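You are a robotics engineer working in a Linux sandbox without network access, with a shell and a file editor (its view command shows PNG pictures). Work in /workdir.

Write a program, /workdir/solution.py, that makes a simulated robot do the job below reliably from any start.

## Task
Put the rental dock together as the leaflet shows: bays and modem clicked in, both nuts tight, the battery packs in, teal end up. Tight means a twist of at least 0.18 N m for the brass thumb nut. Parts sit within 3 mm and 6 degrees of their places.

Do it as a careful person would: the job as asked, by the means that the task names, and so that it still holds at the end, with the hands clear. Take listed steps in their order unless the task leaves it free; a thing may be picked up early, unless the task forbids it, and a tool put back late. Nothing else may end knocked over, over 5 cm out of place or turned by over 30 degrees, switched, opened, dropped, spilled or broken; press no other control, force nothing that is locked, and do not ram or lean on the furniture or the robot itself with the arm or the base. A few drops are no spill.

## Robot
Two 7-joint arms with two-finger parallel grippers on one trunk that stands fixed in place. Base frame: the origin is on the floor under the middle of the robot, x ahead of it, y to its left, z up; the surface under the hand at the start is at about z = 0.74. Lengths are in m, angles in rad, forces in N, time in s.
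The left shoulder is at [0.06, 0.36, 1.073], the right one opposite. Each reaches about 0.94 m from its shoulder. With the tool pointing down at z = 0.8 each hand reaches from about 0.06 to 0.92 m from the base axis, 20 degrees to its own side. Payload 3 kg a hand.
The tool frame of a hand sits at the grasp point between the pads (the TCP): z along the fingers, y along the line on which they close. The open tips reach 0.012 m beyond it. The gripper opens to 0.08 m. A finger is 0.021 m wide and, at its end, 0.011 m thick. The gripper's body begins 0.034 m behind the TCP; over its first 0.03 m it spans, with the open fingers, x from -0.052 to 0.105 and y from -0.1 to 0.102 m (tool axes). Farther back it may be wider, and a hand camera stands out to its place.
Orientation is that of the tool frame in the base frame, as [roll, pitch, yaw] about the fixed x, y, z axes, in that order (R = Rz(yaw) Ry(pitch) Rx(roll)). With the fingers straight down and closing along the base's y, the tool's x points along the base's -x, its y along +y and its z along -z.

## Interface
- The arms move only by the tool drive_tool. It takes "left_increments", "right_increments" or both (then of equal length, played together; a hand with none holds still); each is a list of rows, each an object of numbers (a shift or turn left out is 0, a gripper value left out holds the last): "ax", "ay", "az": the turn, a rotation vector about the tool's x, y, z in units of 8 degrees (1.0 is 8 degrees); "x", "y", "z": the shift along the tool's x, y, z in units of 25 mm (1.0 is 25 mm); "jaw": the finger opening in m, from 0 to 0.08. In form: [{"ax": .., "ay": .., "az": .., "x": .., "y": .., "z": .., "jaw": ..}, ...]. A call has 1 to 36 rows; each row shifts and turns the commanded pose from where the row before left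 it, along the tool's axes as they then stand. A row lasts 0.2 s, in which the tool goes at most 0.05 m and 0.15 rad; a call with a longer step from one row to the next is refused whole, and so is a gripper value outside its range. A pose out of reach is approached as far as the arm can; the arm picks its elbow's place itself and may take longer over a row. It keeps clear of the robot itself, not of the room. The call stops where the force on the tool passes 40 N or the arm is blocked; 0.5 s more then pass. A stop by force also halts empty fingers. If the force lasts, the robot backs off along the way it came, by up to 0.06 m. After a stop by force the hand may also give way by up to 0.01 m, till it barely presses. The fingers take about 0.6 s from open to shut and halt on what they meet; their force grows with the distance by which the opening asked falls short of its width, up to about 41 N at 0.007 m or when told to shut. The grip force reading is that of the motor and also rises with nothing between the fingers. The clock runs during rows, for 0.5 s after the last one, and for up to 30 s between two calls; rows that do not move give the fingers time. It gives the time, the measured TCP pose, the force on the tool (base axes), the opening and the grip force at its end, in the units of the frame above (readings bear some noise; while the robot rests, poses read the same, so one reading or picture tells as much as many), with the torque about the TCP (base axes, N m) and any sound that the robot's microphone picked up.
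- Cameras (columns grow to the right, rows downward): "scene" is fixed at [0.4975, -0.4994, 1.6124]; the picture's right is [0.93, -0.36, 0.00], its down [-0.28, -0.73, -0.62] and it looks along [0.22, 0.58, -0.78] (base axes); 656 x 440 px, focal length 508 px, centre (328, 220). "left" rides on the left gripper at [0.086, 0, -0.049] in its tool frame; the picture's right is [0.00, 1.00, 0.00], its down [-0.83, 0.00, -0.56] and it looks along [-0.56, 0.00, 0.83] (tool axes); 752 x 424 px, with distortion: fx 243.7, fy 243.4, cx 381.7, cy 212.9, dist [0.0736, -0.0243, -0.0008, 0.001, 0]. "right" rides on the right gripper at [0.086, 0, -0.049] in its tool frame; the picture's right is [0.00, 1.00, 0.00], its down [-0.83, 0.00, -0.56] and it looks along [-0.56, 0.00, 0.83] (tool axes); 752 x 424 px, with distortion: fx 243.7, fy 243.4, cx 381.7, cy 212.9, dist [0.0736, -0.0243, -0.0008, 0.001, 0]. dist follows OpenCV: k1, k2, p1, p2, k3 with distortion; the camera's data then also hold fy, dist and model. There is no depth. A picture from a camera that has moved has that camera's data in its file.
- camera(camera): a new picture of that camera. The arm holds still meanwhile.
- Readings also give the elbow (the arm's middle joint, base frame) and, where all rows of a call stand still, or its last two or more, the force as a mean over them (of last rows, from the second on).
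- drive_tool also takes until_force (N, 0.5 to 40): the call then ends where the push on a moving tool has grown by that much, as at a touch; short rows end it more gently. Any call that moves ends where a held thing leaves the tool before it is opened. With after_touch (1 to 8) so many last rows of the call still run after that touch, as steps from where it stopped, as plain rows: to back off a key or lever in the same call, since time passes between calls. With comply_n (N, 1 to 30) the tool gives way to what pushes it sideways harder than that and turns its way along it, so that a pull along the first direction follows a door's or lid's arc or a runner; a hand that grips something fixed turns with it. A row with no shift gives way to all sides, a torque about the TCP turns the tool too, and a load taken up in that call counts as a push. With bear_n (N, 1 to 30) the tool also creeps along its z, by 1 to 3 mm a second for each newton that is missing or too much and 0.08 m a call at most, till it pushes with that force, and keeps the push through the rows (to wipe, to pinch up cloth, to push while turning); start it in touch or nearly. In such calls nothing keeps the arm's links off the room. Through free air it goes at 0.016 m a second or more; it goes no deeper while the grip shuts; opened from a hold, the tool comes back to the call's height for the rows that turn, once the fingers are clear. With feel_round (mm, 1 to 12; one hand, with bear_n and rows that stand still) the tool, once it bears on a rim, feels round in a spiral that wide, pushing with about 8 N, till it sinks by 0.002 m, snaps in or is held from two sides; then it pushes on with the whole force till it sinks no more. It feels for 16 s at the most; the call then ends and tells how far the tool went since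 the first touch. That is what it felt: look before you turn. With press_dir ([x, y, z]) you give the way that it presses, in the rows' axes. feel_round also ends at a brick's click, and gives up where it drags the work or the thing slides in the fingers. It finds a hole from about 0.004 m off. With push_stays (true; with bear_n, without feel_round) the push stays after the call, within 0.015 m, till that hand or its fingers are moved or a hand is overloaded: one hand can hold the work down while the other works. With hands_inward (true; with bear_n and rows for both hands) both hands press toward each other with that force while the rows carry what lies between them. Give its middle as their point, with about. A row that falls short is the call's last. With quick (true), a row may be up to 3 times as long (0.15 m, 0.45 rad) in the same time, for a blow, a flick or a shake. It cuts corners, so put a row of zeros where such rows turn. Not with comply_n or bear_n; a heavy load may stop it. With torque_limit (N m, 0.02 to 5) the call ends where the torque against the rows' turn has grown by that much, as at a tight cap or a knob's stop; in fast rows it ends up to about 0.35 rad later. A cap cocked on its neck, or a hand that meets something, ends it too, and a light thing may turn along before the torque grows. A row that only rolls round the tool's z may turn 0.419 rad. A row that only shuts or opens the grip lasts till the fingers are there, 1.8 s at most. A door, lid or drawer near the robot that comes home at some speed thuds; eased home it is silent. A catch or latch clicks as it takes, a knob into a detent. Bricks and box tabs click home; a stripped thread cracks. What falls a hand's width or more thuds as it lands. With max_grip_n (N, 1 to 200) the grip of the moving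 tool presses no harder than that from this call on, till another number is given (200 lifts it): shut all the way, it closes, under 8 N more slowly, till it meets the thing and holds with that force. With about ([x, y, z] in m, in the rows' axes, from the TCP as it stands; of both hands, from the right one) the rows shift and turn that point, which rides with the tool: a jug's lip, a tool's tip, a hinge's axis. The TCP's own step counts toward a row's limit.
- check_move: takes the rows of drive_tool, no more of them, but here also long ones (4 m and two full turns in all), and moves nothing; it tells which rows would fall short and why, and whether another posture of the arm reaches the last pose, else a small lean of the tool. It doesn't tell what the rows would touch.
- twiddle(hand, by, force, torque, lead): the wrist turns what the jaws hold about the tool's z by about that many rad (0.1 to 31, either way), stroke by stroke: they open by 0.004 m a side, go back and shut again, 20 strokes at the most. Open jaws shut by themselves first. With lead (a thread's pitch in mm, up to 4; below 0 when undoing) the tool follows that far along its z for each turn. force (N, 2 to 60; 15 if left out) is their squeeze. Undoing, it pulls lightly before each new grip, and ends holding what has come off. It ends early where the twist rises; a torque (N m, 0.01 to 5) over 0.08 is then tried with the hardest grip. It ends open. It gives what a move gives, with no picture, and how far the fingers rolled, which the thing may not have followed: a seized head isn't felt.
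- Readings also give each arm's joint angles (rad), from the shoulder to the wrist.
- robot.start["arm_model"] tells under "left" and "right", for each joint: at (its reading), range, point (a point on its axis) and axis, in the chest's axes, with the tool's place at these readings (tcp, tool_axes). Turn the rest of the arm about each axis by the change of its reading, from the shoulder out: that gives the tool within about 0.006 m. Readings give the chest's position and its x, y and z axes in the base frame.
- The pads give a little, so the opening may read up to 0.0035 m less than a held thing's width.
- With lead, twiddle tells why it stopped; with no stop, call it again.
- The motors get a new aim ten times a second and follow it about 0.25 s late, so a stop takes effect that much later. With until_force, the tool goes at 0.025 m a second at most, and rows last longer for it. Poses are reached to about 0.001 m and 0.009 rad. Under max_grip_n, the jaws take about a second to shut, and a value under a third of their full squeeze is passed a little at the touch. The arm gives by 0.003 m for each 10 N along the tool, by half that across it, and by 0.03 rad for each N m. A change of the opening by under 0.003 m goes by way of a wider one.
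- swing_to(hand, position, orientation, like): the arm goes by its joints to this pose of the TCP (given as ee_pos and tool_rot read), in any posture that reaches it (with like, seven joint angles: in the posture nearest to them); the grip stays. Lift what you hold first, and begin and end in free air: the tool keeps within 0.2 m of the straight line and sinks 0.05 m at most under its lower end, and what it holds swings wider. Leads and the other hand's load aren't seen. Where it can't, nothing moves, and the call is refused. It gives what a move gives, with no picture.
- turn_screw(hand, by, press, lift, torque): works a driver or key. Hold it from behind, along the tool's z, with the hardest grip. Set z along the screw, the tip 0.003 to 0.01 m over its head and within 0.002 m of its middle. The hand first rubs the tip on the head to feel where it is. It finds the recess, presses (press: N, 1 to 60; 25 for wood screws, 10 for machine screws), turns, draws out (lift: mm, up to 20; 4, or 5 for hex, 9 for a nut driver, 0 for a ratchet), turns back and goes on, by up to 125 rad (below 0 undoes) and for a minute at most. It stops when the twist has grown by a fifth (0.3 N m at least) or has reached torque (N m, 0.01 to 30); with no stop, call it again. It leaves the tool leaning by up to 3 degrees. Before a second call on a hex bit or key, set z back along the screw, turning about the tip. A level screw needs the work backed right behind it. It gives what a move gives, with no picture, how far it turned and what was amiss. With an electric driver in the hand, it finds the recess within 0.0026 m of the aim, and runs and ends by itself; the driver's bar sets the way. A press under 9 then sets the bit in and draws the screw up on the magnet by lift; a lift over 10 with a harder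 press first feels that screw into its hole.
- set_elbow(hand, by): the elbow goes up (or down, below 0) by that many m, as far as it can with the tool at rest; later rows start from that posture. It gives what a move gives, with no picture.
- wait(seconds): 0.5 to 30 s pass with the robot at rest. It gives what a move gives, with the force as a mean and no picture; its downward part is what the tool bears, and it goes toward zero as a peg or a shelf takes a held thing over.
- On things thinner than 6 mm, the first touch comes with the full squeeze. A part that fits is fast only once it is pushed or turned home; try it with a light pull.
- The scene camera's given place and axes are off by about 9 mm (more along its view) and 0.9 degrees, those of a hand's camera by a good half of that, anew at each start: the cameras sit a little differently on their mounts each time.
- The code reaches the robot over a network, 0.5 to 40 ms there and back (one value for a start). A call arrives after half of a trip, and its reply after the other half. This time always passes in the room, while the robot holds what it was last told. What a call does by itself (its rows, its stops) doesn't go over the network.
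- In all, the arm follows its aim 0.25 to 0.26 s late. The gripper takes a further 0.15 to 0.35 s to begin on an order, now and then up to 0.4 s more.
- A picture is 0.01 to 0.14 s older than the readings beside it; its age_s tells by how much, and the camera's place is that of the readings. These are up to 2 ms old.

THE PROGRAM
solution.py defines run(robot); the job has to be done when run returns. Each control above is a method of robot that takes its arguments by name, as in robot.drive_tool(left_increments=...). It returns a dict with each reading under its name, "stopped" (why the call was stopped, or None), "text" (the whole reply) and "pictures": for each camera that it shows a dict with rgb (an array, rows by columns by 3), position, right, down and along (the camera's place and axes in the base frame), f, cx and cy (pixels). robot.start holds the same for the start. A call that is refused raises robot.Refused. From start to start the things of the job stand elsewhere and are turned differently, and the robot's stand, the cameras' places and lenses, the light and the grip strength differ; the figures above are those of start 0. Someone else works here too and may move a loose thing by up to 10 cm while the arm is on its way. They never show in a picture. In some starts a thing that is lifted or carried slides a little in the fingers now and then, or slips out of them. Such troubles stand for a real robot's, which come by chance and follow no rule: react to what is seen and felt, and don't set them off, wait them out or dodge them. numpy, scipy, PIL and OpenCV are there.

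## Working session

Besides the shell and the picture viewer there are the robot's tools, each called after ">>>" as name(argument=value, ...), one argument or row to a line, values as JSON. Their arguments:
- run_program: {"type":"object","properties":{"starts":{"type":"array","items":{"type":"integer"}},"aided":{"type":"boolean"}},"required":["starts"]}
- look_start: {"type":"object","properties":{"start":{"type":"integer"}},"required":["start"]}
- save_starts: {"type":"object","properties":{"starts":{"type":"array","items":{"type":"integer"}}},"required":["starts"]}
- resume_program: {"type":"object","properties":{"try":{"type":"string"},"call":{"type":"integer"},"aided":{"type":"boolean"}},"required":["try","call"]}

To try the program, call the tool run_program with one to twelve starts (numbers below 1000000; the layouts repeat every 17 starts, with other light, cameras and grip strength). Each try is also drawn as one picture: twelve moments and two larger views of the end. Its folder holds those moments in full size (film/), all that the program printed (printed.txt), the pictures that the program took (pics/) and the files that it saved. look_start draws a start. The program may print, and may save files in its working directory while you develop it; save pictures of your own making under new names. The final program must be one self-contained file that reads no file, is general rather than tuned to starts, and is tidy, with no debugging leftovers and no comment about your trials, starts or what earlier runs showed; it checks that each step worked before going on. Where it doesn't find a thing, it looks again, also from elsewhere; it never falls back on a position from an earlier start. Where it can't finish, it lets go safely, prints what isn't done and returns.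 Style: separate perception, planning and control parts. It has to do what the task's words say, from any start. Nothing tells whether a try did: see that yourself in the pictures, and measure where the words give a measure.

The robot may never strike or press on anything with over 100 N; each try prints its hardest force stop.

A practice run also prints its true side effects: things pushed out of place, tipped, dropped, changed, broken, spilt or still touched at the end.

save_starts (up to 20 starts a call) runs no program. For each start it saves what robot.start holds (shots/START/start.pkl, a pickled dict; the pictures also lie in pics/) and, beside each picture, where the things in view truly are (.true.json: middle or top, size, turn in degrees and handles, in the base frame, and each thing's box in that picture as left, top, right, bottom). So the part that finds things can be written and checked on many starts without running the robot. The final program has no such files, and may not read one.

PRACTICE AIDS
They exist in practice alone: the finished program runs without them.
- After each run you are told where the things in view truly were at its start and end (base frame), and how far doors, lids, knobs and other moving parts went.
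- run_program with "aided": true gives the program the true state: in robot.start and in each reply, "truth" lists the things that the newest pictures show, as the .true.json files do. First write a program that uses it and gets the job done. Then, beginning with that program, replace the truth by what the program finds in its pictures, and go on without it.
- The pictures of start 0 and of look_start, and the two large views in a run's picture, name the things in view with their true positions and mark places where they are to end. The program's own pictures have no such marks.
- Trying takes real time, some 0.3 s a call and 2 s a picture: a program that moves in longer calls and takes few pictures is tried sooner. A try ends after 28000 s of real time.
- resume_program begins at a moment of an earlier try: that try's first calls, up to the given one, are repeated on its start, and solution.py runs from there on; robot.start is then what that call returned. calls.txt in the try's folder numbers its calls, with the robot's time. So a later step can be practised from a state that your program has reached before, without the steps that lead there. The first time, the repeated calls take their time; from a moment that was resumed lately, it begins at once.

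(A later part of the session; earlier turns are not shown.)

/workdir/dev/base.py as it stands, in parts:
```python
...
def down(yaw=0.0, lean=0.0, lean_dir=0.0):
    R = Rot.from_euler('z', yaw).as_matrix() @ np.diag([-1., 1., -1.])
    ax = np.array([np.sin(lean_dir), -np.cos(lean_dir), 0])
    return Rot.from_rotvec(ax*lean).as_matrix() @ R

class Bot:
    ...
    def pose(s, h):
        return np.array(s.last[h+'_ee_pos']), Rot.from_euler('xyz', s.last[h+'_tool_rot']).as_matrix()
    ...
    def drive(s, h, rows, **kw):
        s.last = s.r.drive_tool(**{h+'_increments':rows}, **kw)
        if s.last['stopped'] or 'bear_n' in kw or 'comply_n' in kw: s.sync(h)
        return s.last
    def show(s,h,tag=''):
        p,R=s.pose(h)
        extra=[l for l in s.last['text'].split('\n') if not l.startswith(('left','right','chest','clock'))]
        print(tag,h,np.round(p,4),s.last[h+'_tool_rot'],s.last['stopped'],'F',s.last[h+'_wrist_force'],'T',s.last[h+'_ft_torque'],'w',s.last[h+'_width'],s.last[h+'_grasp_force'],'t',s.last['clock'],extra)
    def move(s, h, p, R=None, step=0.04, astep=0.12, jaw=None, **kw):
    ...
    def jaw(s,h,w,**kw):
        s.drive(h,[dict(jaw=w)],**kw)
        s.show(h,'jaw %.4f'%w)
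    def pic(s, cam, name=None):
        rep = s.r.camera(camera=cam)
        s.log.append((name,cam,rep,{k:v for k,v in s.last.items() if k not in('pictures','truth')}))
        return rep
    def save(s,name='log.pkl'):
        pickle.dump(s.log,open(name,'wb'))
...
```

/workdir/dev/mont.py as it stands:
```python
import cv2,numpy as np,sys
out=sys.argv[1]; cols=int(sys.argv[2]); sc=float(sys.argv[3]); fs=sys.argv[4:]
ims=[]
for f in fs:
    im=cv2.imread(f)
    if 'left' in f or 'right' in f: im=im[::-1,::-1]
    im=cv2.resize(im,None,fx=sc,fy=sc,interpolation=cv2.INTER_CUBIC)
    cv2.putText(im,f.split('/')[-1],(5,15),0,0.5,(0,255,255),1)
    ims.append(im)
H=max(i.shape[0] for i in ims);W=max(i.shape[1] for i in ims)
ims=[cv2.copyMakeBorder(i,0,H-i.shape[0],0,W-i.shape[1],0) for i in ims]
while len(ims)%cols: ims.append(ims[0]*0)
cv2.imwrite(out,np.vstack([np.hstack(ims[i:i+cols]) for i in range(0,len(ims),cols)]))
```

```bash
cd /workdir; cat > dev/ortho.py <<'E'
import pickle,cv2,numpy as np,sys
from scipy.spatial.transform import Rotation as Rot
np.set_printoptions(suppress=True,linewidth=200,precision=3)
def load(*fs):
    L=[]
    for f in fs: L+=pickle.load(open(f,'rb'))
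    return [e[2]['pictures'][e[1]] for e in L if e[1]!='scene']
def campose(p,m):
    R=Rot.from_matrix(np.array([p['right'],p['down'],p['along']]).T).as_matrix()
    return p['position']+R@m[:3]*1e-3, R@Rot.from_rotvec(np.radians(m[3:6])).as_matrix()
def proj(p,m,X):
    c,R=campose(p,m)
    q=(X-c)@R; x=q[...,0]/q[...,2]; y=q[...,1]/q[...,2]; r2=x*x+y*y
    k1,k2,p1,p2,k3=p['dist']; g=1+k1*r2+k2*r2*r2
    return np.stack([p['f']*(x*g+2*p1*x*y+p2*(r2+2*x*x))+p['cx'],p['fy']*(y*g+p1*(r2+2*y*y)+2*p2*x*y)+p['cy']],-1)
def ortho(p,m,o,ex,ey,w,h,res=0.00025,grid=0.01):
    a=np.arange(-w,w,res);b=np.arange(-h,h,res)
    X=np.array(o)+a[None,:,None]*np.array(ex)+b[:,None,None]*np.array(ey)
    uv=proj(p,m,X).astype(np.float32)
    im=cv2.remap(p['rgb'][...,::-1],uv[...,0],uv[...,1],cv2.INTER_CUBIC)
    im=(255*(im/255.)**0.7).astype(np.uint8)
    if grid:
        for g in np.arange(-30,31)*grid:
            for g2 in np.arange(-30,31)*grid:
                cv2.circle(im,(int(round((g+w)/res)),int(round((g2+h)/res))),1 if (abs(g)>1e-6 and abs(g2)>1e-6) else 2,(0,0,255),-1)
    return im
E
python3 - <<'E'
import sys; sys.path.insert(0,'dev')
from ortho import *
P=load('runs/004_start0/log.pkl'); m=np.array([-3.597,3.321,-3.209,0.499,-0.322,0.043])
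ims=[ortho(P[i],m,[x,0.06,z],[0,-1,0],[-1,0,0],0.125,0.075,0.0003) for i,x,z in [(1,.65,0.766),(6,.65,0.766),(1,.65,0.793),(6,.65,0.793),(11,.82,0.762),(12,.82,0.762)]]
cv2.imwrite('tmp/a.png',np.vstack([np.hstack(ims[i:i+2]) for i in (0,2,4)]))
E
```

```text
(no output)
```

View /workdir/tmp/a.png

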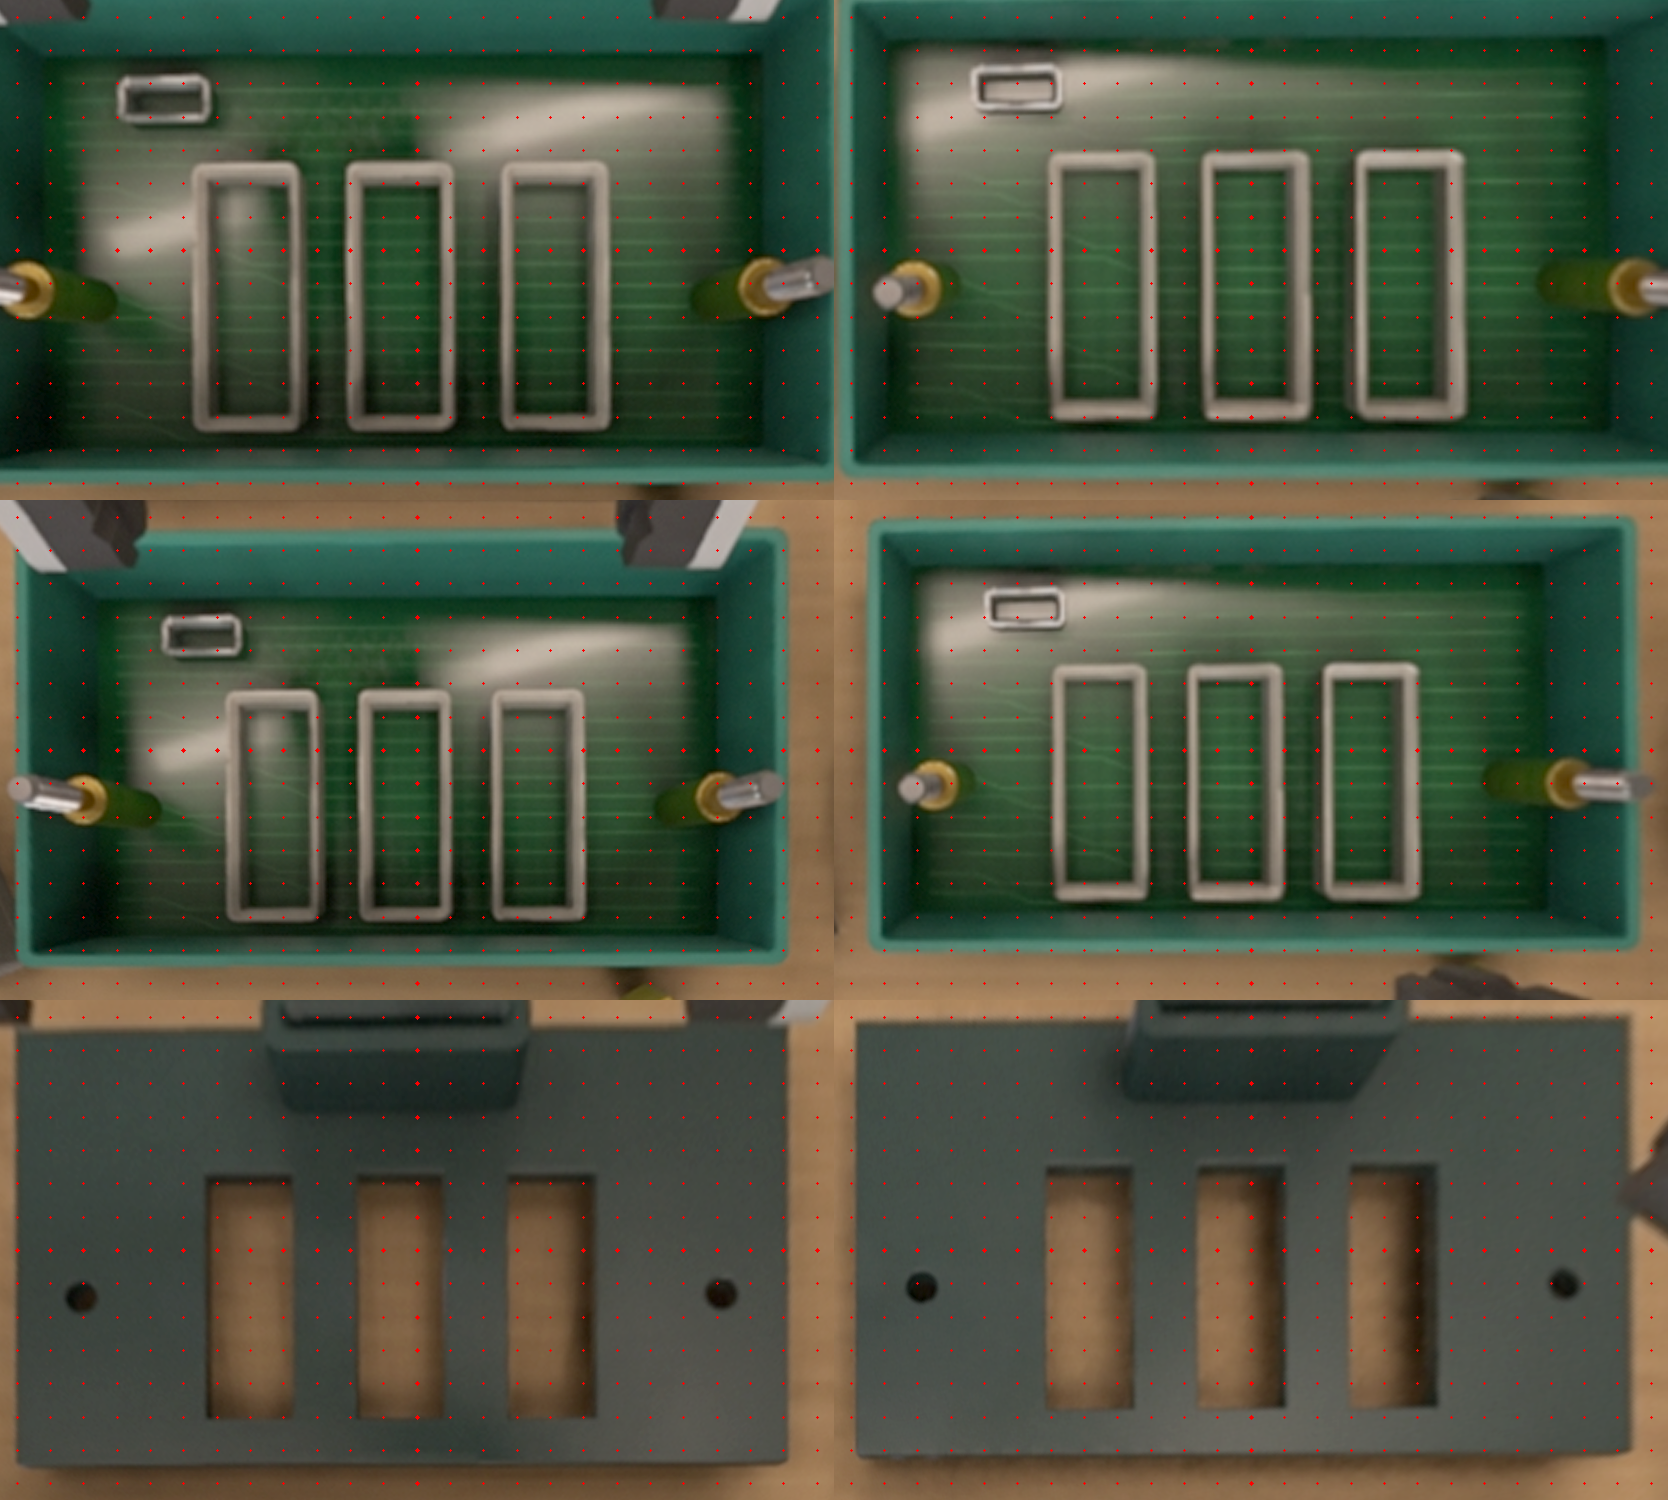

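```bash
cd /workdir; cat > dev/meas.py <<'E'
import sys; sys.path.insert(0,'dev')
from ortho import *
from scipy.optimize import least_squares
from scipy.ndimage import map_coordinates
def rect(cx,cy,z,lx,ly,pol,trim=0.003,n=None):
    # returns pts, outward, pol ; pol=+1: brighter inside
    P=[];O=[]
    for ax,(a,b) in enumerate(((lx,ly),(ly,lx))):
        t=np.linspace(-1,1,n[ax])*(b/2-trim)
        for s in (-1,1):
            q=np.zeros((len(t),3)); q[:,ax]=s*a/2; q[:,1-ax]=t
            o=np.zeros((len(t),3)); o[:,ax]=s
            P.append(q+[cx,cy,z]);O.append(o)
    P=np.vstack(P);O=np.vstack(O)
    return P,O,np.full(len(P),pol)
def circ(cx,cy,z,r,pol,n=12):
    a=np.arange(n)*2*np.pi/n; O=np.c_[np.cos(a),np.sin(a),0*a]
    return O*r+[cx,cy,z],O,np.full(n,pol)
def model(d):
    d={k:v*1e-3 for k,v in d.items()}
    c=(0.65,0.06); E=[]
    E.append(rect(*c,d['zr'],d['cw'],d['cl'],0,0.006,(40,22)))
    E.append(rect(*c,d['zr'],d['cw']-2*d['wall'],d['cl']-2*d['wall'],-1,0.006,(40,22)))
    for i in (-1,0,1):
        E.append(rect(c[0]+d['sx'],c[1]+i*d['sp'],d['zs'],d['sl'],d['sw'],1,0.004,(6,14)))
        E.append(rect(c[0]+d['sx'],c[1]+i*d['sp'],d['zs'],d['sl']-2*d['sth'],d['sw']-2*d['sth'],-1,0.003,(6,14)))
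    E.append(rect(c[0]+d['mx'],c[1]+d['my'],d['zm'],d['mw'],d['ml'],1,0.003,(6,3)))
    E.append(rect(c[0]+d['mx'],c[1]+d['my'],d['zm'],d['mw']-2*d['mth'],d['ml']-2*d['mth'],-1,0.002,(6,3)))
    for s in (-1,1): E.append(circ(c[0]+d['px'],c[1]+s*d['py'],d['zp'],d['pr'],1))
    c=(0.82,0.06)
    E.append(rect(*c,d['zc'],d['vw'],d['vl'],-1,0.006,(40,22)))
    for i in (-1,0,1): E.append(rect(c[0]+d['ox'],c[1]+i*d['op'],d['zc'],d['ol'],d['ow'],0,0.003,(6,14)))
    for s in (-1,1): E.append(circ(c[0]+d['hx'],c[1]+s*d['hy'],d['zc'],d['hr'],-1))
    E.append(rect(c[0]+d['gx'],c[1],d['zg'],d['gw'],d['gl'],0,0.003,(14,3)))
    return [np.concatenate(a) for a in zip(*E)]
def search(p,m,X,O,pol,L):
    im=cv2.GaussianBlur(np.sqrt(p['rgb'].astype(np.float32)),(0,0),0.6)
    T=np.cross([0,0,1],O)
    uv=proj(p,m,X); t=proj(p,m,X+T*1e-4)-uv; t/=np.linalg.norm(t,axis=1)[:,None]; n=np.c_[t[:,1],-t[:,0]]
    n*=np.sign(((proj(p,m,X+O*1e-4)-uv)*n).sum(1))[:,None]
    s=np.arange(-L-1,L+1.01,0.25)
    q=uv[:,None,None]+s[None,:,None,None]*n[:,None,None]+np.array([-1,0,1])[None,None,:,None]*t[:,None,None]
    q=q.astype(np.float32)
    v=cv2.remap(im,q[...,0].reshape(len(X),-1),q[...,1].reshape(len(X),-1),cv2.INTER_CUBIC).reshape(len(X),len(s),3,3).mean(2)
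    g=v[:,4:]-v[:,:-4]; s=s[2:-2]
    mag=np.linalg.norm(g,axis=2); lum=-g.sum(2)/1.73
    sc=np.where(pol[:,None]==0,mag,lum*pol[:,None])
    pk=(sc[:,1:-1]>=sc[:,:-2])&(sc[:,1:-1]>sc[:,2:])
    w=np.where(pk,sc[:,1:-1],0)*np.exp(-0.5*(s[1:-1]/(0.6*L))**2)
    k=w.argmax(1)+1; i=np.arange(len(X))
    a,b,c=sc[i,k-1],sc[i,k],sc[i,k+1]
    off=s[k]+0.25*0.5*(a-c)/np.minimum(a-2*b+c,-1e-6)
    cc,R=campose(p,m); z=(X-cc)@R[:,2]
    ok=(w.max(1)>0.25)&(uv[:,0]>8)&(uv[:,0]<744)&(uv[:,1]>8)&(uv[:,1]<416)&(z>0.03)&(np.linalg.norm(X-cc,axis=1)<0.27)&~((uv[:,1]>285)&(abs(abs(uv[:,0]-384)-190)<100))
    return ok,uv+n*off[:,None],n
if __name__=='__main__':
    P=load('runs/004_start0/log.pkl')[:15]+load('runs/003_start0/log.pkl')[3:8]
    d=dict(zr=793,cw=130,cl=230,wall=3,sx=-12,sp=45,zs=764,sl=79,sw=32,sth=4,mx=44,my=70,zm=762,mw=14,ml=27,mth=2.5,px=-12,py=96,zp=793,pr=7,zc=762,vw=130,vl=230,ox=-12,op=45,ol=73,ow=26,hx=-12,hy=96,hr=4.5,gx=48,zg=784,gw=12,gl=68)
    keys=list(d); 
    x=np.r_[[-3.597+0,3.321,-3.209,0.499,-0.322,0.043],np.zeros(6*len(P)),list(d.values()),np.zeros(5)]
    x[0]=-7
    d0=x[6+6*len(P):-5].copy()
    def unpack(x): return x[:6],x[6:6+6*len(P)].reshape(-1,6),dict(zip(keys,x[6+6*len(P):-5])),x[-5:]
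    def cam(p,y):
        p=dict(p); p['f']+=y[0];p['fy']+=y[0];p['cx']+=y[1];p['cy']+=y[2];p['dist']=p['dist']+np.array([y[3],y[4],0,0,0])*0.01; return p
    for it,(L,sp,sd,si) in enumerate([(10,1,0.01,1e-3),(8,1,0.01,1e-3),(6,1,0.01,1e-3),(4,1,1,1e-3),(3,1,2,1e-3),(2,1,3,1e-3),(2,1,3,1e-3),(2,1,3,3),(2,1,3,3)]):
        m,e,d,y=unpack(x); X,O,pol=model(d)
        M=[search(cam(p,y),m+e[i],X,O,pol,L) for i,p in enumerate(P)]
        def res(x):
            m,e,d,y=unpack(x); X,_,_=model(d)
            return np.concatenate([((proj(cam(p,y),m+e[i],X[ok])-q[ok])*n[ok]).sum(1) for i,(p,(ok,q,n)) in enumerate(zip(P,M))])
        pri=np.r_[np.full(6,1e-3),np.tile(1/(sp*np.array([.7,.7,.7,.2,.2,.2])),len(P)),np.full(len(keys),1/sd),np.full(5,1/si)]
        x0=np.r_[np.zeros(6+6*len(P)),d0,np.zeros(5)]
        r=res(x); J=np.array([(res(x+np.eye(len(x))[k]*0.01)-r)/0.01 for k in range(len(x))]).T
        dx=np.zeros(len(x))
        for _ in range(15):
            rr=r+J@dx; w=1/(1+(rr/(0.2*L))**2)**2
            dx=np.linalg.solve(J.T@(J*w[:,None])+np.diag(pri**2),-J.T@(w*r)-pri**2*(x-x0))
        x=x+dx; m,e,d,y=unpack(x)
        print(L,len(r),np.median(abs(res(x))).round(3),m,e.std(0),y)
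        if it in(6,8): print({k:round(float(v),2) for k,v in d.items()})
        if it==6: pickle.dump((m,e),open('tmp/meas.pkl','wb'))
    print(e)
    ims=[]
    for i in (1,5,11,14):
        im=cv2.resize(P[i]['rgb'][...,::-1],None,fx=2,fy=2,interpolation=cv2.INTER_CUBIC)
        for u in proj(cam(P[i],y),m+e[i],model(d)[0]): cv2.circle(im,tuple(np.round(u*2+0.5).astype(int).clip(-1e4,1e4).astype(int).tolist()),1,(0,0,255),-1)
        ims.append(im[:,300:1200])
    cv2.imwrite('tmp/a.png',np.vstack([np.hstack(ims[:2]),np.hstack(ims[2:])]))
E
time python3 dev/meas.py
```

```text
10 9347 1.205 [-8.745  2.082 -2.215  0.445 -0.086  0.312] [0.807 0.717 1.205 0.282 0.235 0.227] [ 0. -0. -0. -0. -0.]
8 9295 1.011 [-8.882  1.913 -2.058  0.402 -0.086  0.325] [0.752 0.872 1.408 0.296 0.244 0.23 ] [ 0. -0. -0. -0.  0.]
6 9156 0.886 [-9.111  1.828 -1.983  0.371 -0.035  0.328] [0.627 0.775 1.32  0.26  0.192 0.218] [ 0. -0.  0. -0. -0.]
4 8737 0.3 [-9.043  2.481 -2.442  0.663 -0.055  0.309] [0.324 0.342 0.308 0.055 0.048 0.051] [ 0. -0.  0. -0.  0.]
3 9006 0.254 [-9.047  2.863 -3.047  0.689 -0.056  0.309] [0.319 0.241 0.267 0.048 0.035 0.035] [ 0. -0.  0.  0.  0.]
2 8734 0.23 [-9.065  3.128 -3.447  0.696 -0.053  0.307] [0.271 0.177 0.239 0.044 0.038 0.03 ] [ 0. -0. -0.  0.  0.]
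2 8742 0.229 [-9.077  3.13  -3.468  0.693 -0.051  0.306] [0.272 0.175 0.245 0.042 0.038 0.029] [ 0. -0. -0.  0.  0.]
{'zr': 793.28, 'cw': 130.49, 'cl': 230.84, 'wall': 3.87, 'sx': -14.99, 'sp': 45.29, 'zs': 768.44, 'sl': 79.61, 'sw': 32.31, 'sth': 4.21, 'mx': 44.28, 'my': 70.28, 'zm': 767.63, 'mw': 13.61, 'ml': 27.52, 'mth': 2.32, 'px': -15.02, 'py': 95.61, 'zp': 792.82, 'pr': 7.26, 'zc': 762.41, 'vw': 132.27, 'vl': 231.29, 'ox': -14.33, 'op': 45.33, 'ol': 72.76, 'ow': 26.24, 'hx': -14.09, 'hy': 95.73, 'hr': 4.39, 'gx': 51.8, 'zg': 782.91, 'gw': 12.35, 'gl': 71.05}
2 8748 0.231 [-9.401  2.97  -3.437  0.622 -0.046  0.319] [0.249 0.159 0.234 0.041 0.045 0.028] [ 0.353 -0.394  0.135 -0.253  0.065]
2 8744 0.227 [-9.463  2.965 -3.343  0.617 -0.049  0.321] [0.252 0.157 0.23  0.045 0.043 0.029] [ 0.287 -0.487  0.152 -0.335  0.102]
{'zr': 793.19, 'cw': 130.41, 'cl': 230.77, 'wall': 3.87, 'sx': -14.95, 'sp': 45.24, 'zs': 768.35, 'sl': 79.51, 'sw': 32.24, 'sth': 4.18, 'mx': 44.25, 'my': 70.24, 'zm': 767.68, 'mw': 13.53, 'ml': 27.42, 'mth': 2.21, 'px': -15.07, 'py': 95.5, 'zp': 792.86, 'pr': 7.27, 'zc': 762.37, 'vw': 132.28, 'vl': 231.11, 'ox': -14.34, 'op': 45.24, 'ol': 72.78, 'ow': 26.19, 'hx': -14.09, 'hy': 95.65, 'hr': 4.4, 'gx': 51.84, 'zg': 782.78, 'gw': 12.38, 'gl': 71.0}
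[[-0.122  0.16  -0.228 -0.005  0.036 -0.045]
 [-0.165  0.096  0.548  0.004 -0.017 -0.03 ]
 [-0.045  0.07  -0.092  0.034 -0.047  0.01 ]
 [ 0.143 -0.093  0.307  0.06  -0.009  0.016]
 [-0.193 -0.003 -0.142 -0.01  -0.062  0.023]
 [ 0.032  0.036  0.064  0.035 -0.024  0.036]
 [-0.209  0.364  0.117 -0.045 -0.012  0.029]
 [-0.221 -0.068 -0.33  -0.004 -0.051  0.005]
 [ 0.101 -0.067  0.032  0.023  0.023 -0.06 ]
 [ 0.027 -0.028 -0.062  0.013 -0.025  0.029]
 [-0.069 -0.02  -0.294 -0.047 -0.007  0.012]
 [-0.321  0.193  0.208 -0.088 -0.036  0.   ]
 [ 0.026  0.076 -0.21  -0.021  0.036 -0.001]
 [ 0.381 -0.241 -0.217  0.003  0.055  0.029]
 [-0.144 -0.057 -0.174 -0.008  0.072  0.042]
 [-0.099 -0.307  0.15  -0.003 -0.036 -0.011]
 [-0.331  0.083  0.298  0.011  0.003 -0.019]
 [ 0.09   0.113  0.176 -0.1   -0.032  0.008]
 [ 0.435 -0.288  0.079  0.076  0.03  -0.018]
 [ 0.685 -0.017 -0.229  0.072  0.102 -0.056]]
real	0m28.914s
user	0m31.358s
sys	0m0.570s
```

```bash
cd /workdir; cat >> dev/base.py <<'E'
def fine(b,h,p,R=None,n=3,tol=0.0005,**kw):
    p=np.array(p,float)
    if R is None: R=b.cmd[h][1]
    b.move(h,p,R,**kw)
    for i in range(n):
        p1,R1=b.pose(h)
        e=p-p1
        if np.linalg.norm(e[:2])<tol: break
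        b.move(h,b.cmd[h][0]+e*0.8,Rot.from_rotvec(Rot.from_matrix(R@R1.T).as_rotvec()*0.8).as_matrix()@b.cmd[h][1])
def truth(rep,name): return [t for t in rep['truth'] if name in t['name']]
def wrap(a,per=np.pi): return (a+per/2)%per-per/2
UP=np.array([0,0,1.])
E
cat > dev/e3.py <<'E'
def run(robot):
    b=Bot(robot)
    b.move('right',[0.45,-0.45,1.05],down())
    h='left'
    C=np.array([0.65,0.06,0])
    for k,(x,y,yaw) in enumerate([(0.607,0.225,-66),(0.794,0.343,-175),(0.594,0.43,150)]):
        R=down(wrap(np.radians(yaw+90)))
        b.move(h,[x,y,0.88],R,jaw=0.045)
        fine(b,h,[x,y,0.792],R,step=0.02)
        b.pic(h)
        b.jaw(h,0); b.pic(h)
        off=b.pose(h)[0]-[x,y,0.748]
        b.move(h,[x,y,0.89],step=0.02); b.pic(h)
        t=C+[-0.015,(k-1)*0.045,0]
        b.move(h,t+[0,0,0.89],down())
        t=t+[0.000,0.001*k,0]
        fine(b,h,t+[0,0,0.771+off[2]],down(),step=0.02); b.pic(h)
        b.move(h,b.cmd[h][0]-[0,0,0.02],step=0.002,until_force=5); b.show(h)
        if k==0:
            b.move(h,b.cmd[h][0]-[0,0,0.012],step=0.001,until_force=12); b.show(h)
            b.move(h,b.cmd[h][0]-[0,0,0.012],step=0.001,until_force=12); b.show(h)
        else:
            b.drive(h,[{}]*4,bear_n=20,feel_round=3); b.show(h)
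        b.pic(h)
        b.jaw(h,0.034); r=b.pic(h)
        b.move(h,t+[0,0,0.89],step=0.02); r=b.pic(h); print(truth(r,'bay'))
    x,y=0.556,-0.028
    R=down(wrap(np.radians(30+90)))
    b.move(h,[x,y,0.90],R,jaw=0.045); b.pic(h)
    fine(b,h,[x,y,0.777],R,step=0.02)
    b.pic(h)
    b.jaw(h,0); b.pic(h)
    off=b.pose(h)[0]-[x,y,0.748]
    b.move(h,[x,y,0.89],step=0.02); b.pic(h)
    t=C+[0.044,0.070,0]
    b.move(h,t+[0,0,0.89],down())
    fine(b,h,t+[0,0,0.771+off[2]],down(),step=0.02); b.pic(h)
    b.move(h,b.cmd[h][0]-[0,0,0.02],step=0.002,until_force=5); b.show(h)
    b.drive(h,[{}]*4,bear_n=20,feel_round=3); b.show(h)
    b.jaw(h,0.038); r=b.pic(h)
    b.move(h,t+[0,0,0.87],step=0.02); r=b.pic(h); print(truth(r,'modem'))
    b.save()
E
cat dev/base.py dev/e3.py > solution.py
```

```text
(no output)
```

>>> run_program(
  starts=[0],
  aided=true,
)

```text
start 0: the program ran to its end; ended at 95 s after 81 calls; force stops 2, the hardest at 40 N; side effects: none; picture: runs/005_start0/film.png
truly, at the start (base frame, m): dock cover middle [0.82, 0.06, 0.771], turned -90.0 degrees; rent sign middle [0.815, -0.2, 0.803], turned -90.0 degrees; slim battery pack middle [0.625, -0.12, 0.808], turned -90.0 degrees; slim battery pack middle [0.625, -0.175, 0.808], turned -90.0 degrees; slim battery pack middle [0.625, -0.23, 0.808], turned -90.0 degrees; charging bay middle [0.607, 0.225, 0.773], turned -66.0 degrees; charging bay middle [0.794, 0.343, 0.773], turned -175.0 degrees; charging bay middle [0.594, 0.43, 0.773], turned 150.0 degrees; modem plug middle [0.556, -0.028, 0.763], turned 30.0 degrees; brass thumb nut middle [0.88, 0.21, 0.756], turned -152.0 degrees; brass thumb nut middle [0.752, 0.389, 0.756], turned 79.0 degrees; rental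 dock case middle [0.65, 0.06, 0.783], turned -90.0 degrees; rental dock board middle [0.735, 0.06, 0.758], turned -90.0 degrees
truly, at the end (base frame, m): dock cover middle [0.82, 0.06, 0.771], turned -90.0 degrees; rent sign middle [0.815, -0.2, 0.803], turned -90.0 degrees; slim battery pack middle [0.625, -0.12, 0.808], turned -90.0 degrees; slim battery pack middle [0.625, -0.175, 0.808], turned -90.0 degrees; slim battery pack middle [0.625, -0.23, 0.808], turned -90.0 degrees; charging bay middle [0.634, 0.018, 0.789], turned -90.0 degrees; charging bay middle [0.635, 0.065, 0.786], turned -90.0 degrees; charging bay middle [0.635, 0.111, 0.785], turned 90.0 degrees; modem plug middle [0.556, -0.028, 0.763], turned 30.0 degrees; brass thumb nut middle [0.88, 0.21, 0.756], turned -152.0 degrees; brass thumb nut middle [0.752, 0.389, 0.756], turned 79.0 degrees; rental dock case middle [0.65, 0.066, 0.783], turned -90.0 degrees; rental dock board middle [0.735, 0.06, 0.758], turned -90.0 degrees; rental dock leaflet middle [1.098, -0.027, 0.873], turned -80.0 degrees
.12  0.26] stopped in row 7 (left hand): the force on the tool passed its limit at 40 N (the readings are from after the stop); the commanded pose is now the measured one F [-2.4, 1.5, 3.5] w 0.0453 t 76.3 ['stops so far: 1, the hardest at 40 N', 'stopped in row 7 (left hand): the force on the tool passed its limit at 40 N (the readings are from after the stop); the commanded pose is now the measured one']
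jaw 0.0000 left [ 0.5558 -0.0278  0.8053] [3.14, -0.005, 2.1] None F [-0.5, -0.6, -0.3] T [0.0, 0.01, -0.02] w 0.0 32.1 t 78.2 ['stops so far: 1, the hardest at 40 N']
move left [ 0.556 -0.028  0.89 ] err [ 0.1  0.5 -1.5] [0.04 0.16 0.06] None F [-0.4, -0.1, -0.1] w 0.0 t 79.7 ['stops so far: 1, the hardest at 40 N']
move left [0.694 0.13  0.89 ] err [ 0.8  1.5 -0.4] [-0.03  0.57  0.09] None F [-0.7, -0.5, 0.6] w 0.0 t 82.0 ['stops so far: 1, the hardest at 40 N']
move left [0.694  0.13   0.8283] err [ 0.3  0.7 -0.4] [-0.03  0.52 -0.03] None F [-1.0, -0.3, 0.5] w 0.0 t 83.4 ['stops so far: 1, the hardest at 40 N']
move left [0.6938 0.1294 0.8286] err [ 0.1  0.5 -1.1] [-0.12  0.41 -0.06] None F [0.6, 0.5, -0.7] w 0.0 t 84.1 ['stops so far: 1, the hardest at 40 N']
move left [0.6938 0.1294 0.8086] err [ 0.5  0.2 -0. ] [-0.12  0.41 -0.06] None F [-0.6, 0.3, -0.6] w 0.0 t 86.8 ['stops so far: 1, the hardest at 40 N']
 left [0.6943 0.1296 0.8086] [-3.14, 0.0, 3.141] None F [-0.6, 0.3, -0.6] T [0.01, -0.01, 0.02] w 0.0 31.8 t 86.8 ['stops so far: 1, the hardest at 40 N']
 left [0.6976 0.1314 0.7812] [-3.14, 0.0, 3.141] stopped in row 4 (left hand): the force on the tool passed its limit at 40 N (the readings are from after the stop); the commanded pose is now the measured one F [-1.0, -0.6, -0.4] T [0.0, -0.01, 0.01] w 0.0116 1.7 t 92.6 ['the left tool went since the first touch: [0.0025, 0.0015, -0.0001]', 'stops so far: 2, the hardest at 40 N', 'stopped in row 4 (left hand): the force on the tool passed its limit at 40 N (the readings are from after the stop); the commanded pose is now the measured one']
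jaw 0.0380 left [0.6976 0.1316 0.7812] [-3.142, 0.0, 3.141] None F [-0.1, 0.8, 0.0] T [-0.01, 0.0, -0.03] w 0.0381 0.1 t 93.9 ['stops so far: 2, the hardest at 40 N']
move left [0.694 0.13  0.87 ] err [-0.4  0.2  0.5] [ 0.11 -0.   -0.  ] None F [-1.0, 0.0, 0.8] w 0.0381 t 95.4 ['stops so far: 2, the hardest at 40 N']
[{'name': 'modem plug', 'centre': [0.556, -0.028, 0.763], 'size': [0.03, 0.014, 0.031], 'yaw': 30.0, 'tilt': 0, 'foot_top_z': [0.748, 0.779]}]
```

```bash
cd /workdir; grep -v "^move.*None.*t [0-9.]* $" runs/005_start0/printed.txt | sed -e "s/(the readings.*measured one//" -e "s/'size.*'yaw/yaw/" | cut -c1-330 | head -34;  P=runs/005_start0/pics; python3 dev/mont.py tmp/a.png 3 0.8 $(ls $P/*_left.png | sed -n '2,7p;12,13p;19,24p;27p')
```

```text
jaw 0.0000 left [0.6073 0.2256 0.7921] [-3.136, 0.004, -2.723] None F [-1.6, 1.1, 4.9] T [-0.37, -0.18, -0.07] w 0.0226 40.9 t 8.7 []
move left [0.6347 0.015  0.7953] err [ 1.   0.4 16.7] [ 0.12 -0.03  0.16] stopped in row 4 (left hand): the force on the tool changed by as much as was asked; the commanded pose now lies on the row's line, as far along as the tool got F [1.8, 0.6, -1.2] w 0.0226 t 16.8 ["stopped in row 4 (left hand): the force on the tool change
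 left [0.6357 0.0154 0.812 ] [-3.14, 0.003, -3.14] stopped in row 4 (left hand): the force on the tool changed by as much as was asked; the commanded pose now lies on the row's line, as far along as the tool got F [1.8, 0.6, -1.2] T [-0.01, -0.05, 0.0] w 0.0226 41.2 t 16.8 ["stopped in row 4 (left hand): the force on the tool ch
move left [0.6357 0.0154 0.8   ] err [0.  0.  8.8] [0.18 0.11 0.  ] stopped in row 12 (left hand): the force on the tool changed by as much as was asked; the commanded pose now lies on the row's line, as far along as the tool got F [-0.4, 0.3, 0.3] w 0.0226 t 19.7 ["stopped in row 12 (left hand): the force on the tool changed by
 left [0.6357 0.0154 0.8088] [3.14, 0.001, -3.14] stopped in row 12 (left hand): the force on the tool changed by as much as was asked; the commanded pose now lies on the row's line, as far along as the tool got F [-0.4, 0.3, 0.3] T [0.04, -0.15, 0.03] w 0.0226 41.1 t 19.7 ["stopped in row 12 (left hand): the force on the tool c
move left [0.6357 0.0154 0.7968] err [ 0.  -0.1 11.7] [0. 0. 0.] stopped in row 8 (left hand): the force on the tool changed by as much as was asked; the commanded pose now lies on the row's line, as far along as the tool got F [0.5, 0.8, -0.2] w 0.0226 t 21.8 ["stopped in row 8 (left hand): the force on the tool changed by as m
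 left [0.6357 0.0153 0.8085] [3.14, 0.001, -3.14] stopped in row 8 (left hand): the force on the tool changed by as much as was asked; the commanded pose now lies on the row's line, as far along as the tool got F [0.5, 0.8, -0.2] T [0.04, 0.1, -0.07] w 0.0226 40.7 t 21.8 ["stopped in row 8 (left hand): the force on the tool chan
jaw 0.0340 left [0.6345 0.0155 0.8084] [3.14, 0.001, -3.14] None F [-0.2, 0.9, 0.8] T [0.01, 0.0, 0.0] w 0.0345 0.1 t 22.9 []
[{'name': 'charging bay', 'centre': [0.635, 0.015, 0.789], yaw': 150.0, 'tilt': 0, 'foot_top_z': [0.748, 0.798]}]
jaw 0.0000 left [0.794  0.3429 0.7906] [3.14, 0.002, 1.658] None F [0.5, 0.4, 0.0] T [0.05, -0.01, 0.02] w 0.0225 40.9 t 30.7 []
move left [0.6364 0.0616 0.7941] err [-1.3 -0.5 15.6] [-0.42  0.06 -0.24] stopped in row 5 (left hand): the force on the tool changed by as much as was asked; the commanded pose now lies on the row's line, as far along as the tool got F [-0.5, -2.0, -0.2] w 0.0225 t 39.7 ["stopped in row 5 (left hand): the force on the tool chan
 left [0.6351 0.0611 0.8097] [-3.14, 0.003, -3.14] stopped in row 5 (left hand): the force on the tool changed by as much as was asked; the commanded pose now lies on the row's line, as far along as the tool got F [-0.5, -2.0, -0.2] T [-0.08, 0.02, 0.0] w 0.0225 41.0 t 39.7 ["stopped in row 5 (left hand): the force on the tool c
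 left [0.6356 0.0606 0.8023] [3.129, 0.002, -3.138] stopped in row 4 (left hand): it sank and bears again, or is held from two sides; the commanded pose is now the measured one F [-1.4, 0.1, 1.1] T [-0.11, 0.09, -0.05] w 0.0225 40.9 t 43.0 ['the left tool went since the first touch: [0.0001, -0.0007, -0.0057]', 'heard: snap', 's
jaw 0.0340 left [0.6357 0.0608 0.8024] [3.129, 0.002, -3.138] None F [-0.2, 1.2, -0.8] T [-0.01, -0.01, -0.03] w 0.0342 0.0 t 44.2 []
[{'name': 'charging bay', 'centre': [0.635, 0.012, 0.789], yaw': 150.0, 'tilt': 0, 'foot_top_z': [0.748, 0.798]}]
jaw 0.0000 left [0.594  0.4307 0.7918] [-3.138, -0.003, -2.087] None F [0.5, -0.3, -1.0] T [0.01, -0.03, 0.02] w 0.0225 41.1 t 52.4 []
move left [0.635  0.1077 0.7953] err [ 0.3 -1.9 14.8] [-0.01 -0.11 -0.21] stopped in row 5 (left hand): the force on the tool changed by as much as was asked; the commanded pose now lies on the row's line, as far along as the tool got F [0.9, -3.1, -1.7] w 0.0225 t 60.6 ["stopped in row 5 (left hand): the force on the tool chang
 left [0.6353 0.1058 0.8101] [3.141, 0.002, 3.138] stopped in row 5 (left hand): the force on the tool changed by as much as was asked; the commanded pose now lies on the row's line, as far along as the tool got F [0.9, -3.1, -1.7] T [-0.14, -0.08, 0.01] w 0.0225 41.2 t 60.6 ["stopped in row 5 (left hand): the force on the tool 
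 left [0.6359 0.11   0.8038] [3.136, -0.005, 3.136] stopped in row 4 (left hand): it sank and bears again, or is held from two sides; the commanded pose is now the measured one F [-0.7, 0.7, 0.6] T [-0.12, -0.13, -0.05] w 0.0225 40.9 t 69.4 ['the left tool went since the first touch: [0.0005, 0.0041, -0.0051]', 'heard: snap', 's
jaw 0.0340 left [0.636 0.111 0.804] [3.136, -0.005, 3.136] None F [-0.7, 2.9, 1.4] T [-0.01, -0.02, 0.01] w 0.0342 0.1 t 70.5 []
[{'name': 'charging bay', 'centre': [0.635, 0.017, 0.789], yaw': 90.0, 'tilt': 1, 'foot_top_z': [0.76, 0.81]}]
move left [ 0.556 -0.028  0.777] err [-0.3  0.2 28.7] [ 0.2  -0.12  0.26] stopped in row 7 (left hand): the force on the tool passed its limit at 40 N ']
jaw 0.0000 left [ 0.5558 -0.0278  0.8053] [3.14, -0.005, 2.1] None F [-0.5, -0.6, -0.3] T [0.0, 0.01, -0.02] w 0.0 32.1 t 78.2 ['stops so far: 1, the hardest at 40 N']
move left [ 0.556 -0.028  0.89 ] err [ 0.1  0.5 -1.5] [0.04 0.16 0.06] None F [-0.4, -0.1, -0.1] w 0.0 t 79.7 ['stops so far: 1, the hardest at 40 N']
move left [0.694 0.13  0.89 ] err [ 0.8  1.5 -0.4] [-0.03  0.57  0.09] None F [-0.7, -0.5, 0.6] w 0.0 t 82.0 ['stops so far: 1, the hardest at 40 N']
move left [0.694  0.13   0.8283] err [ 0.3  0.7 -0.4] [-0.03  0.52 -0.03] None F [-1.0, -0.3, 0.5] w 0.0 t 83.4 ['stops so far: 1, the hardest at 40 N']
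move left [0.6938 0.1294 0.8286] err [ 0.1  0.5 -1.1] [-0.12  0.41 -0.06] None F [0.6, 0.5, -0.7] w 0.0 t 84.1 ['stops so far: 1, the hardest at 40 N']
move left [0.6938 0.1294 0.8086] err [ 0.5  0.2 -0. ] [-0.12  0.41 -0.06] None F [-0.6, 0.3, -0.6] w 0.0 t 86.8 ['stops so far: 1, the hardest at 40 N']
 left [0.6943 0.1296 0.8086] [-3.14, 0.0, 3.141] None F [-0.6, 0.3, -0.6] T [0.01, -0.01, 0.02] w 0.0 31.8 t 86.8 ['stops so far: 1, the hardest at 40 N']
 left [0.6976 0.1314 0.7812] [-3.14, 0.0, 3.141] stopped in row 4 (left hand): the force on the tool passed its limit at 40 N ']
jaw 0.0380 left [0.6976 0.1316 0.7812] [-3.142, 0.0, 3.141] None F [-0.1, 0.8, 0.0] T [-0.01, 0.0, -0.03] w 0.0381 0.1 t 93.9 ['stops so far: 2, the hardest at 40 N']
move left [0.694 0.13  0.87 ] err [-0.4  0.2  0.5] [ 0.11 -0.   -0.  ] None F [-1.0, 0.0, 0.8] w 0.0381 t 95.4 ['stops so far: 2, the hardest at 40 N']
[{'name': 'modem plug', 'centre': [0.556, -0.028, 0.763], yaw': 30.0, 'tilt': 0, 'foot_top_z': [0.748, 0.779]}]
```

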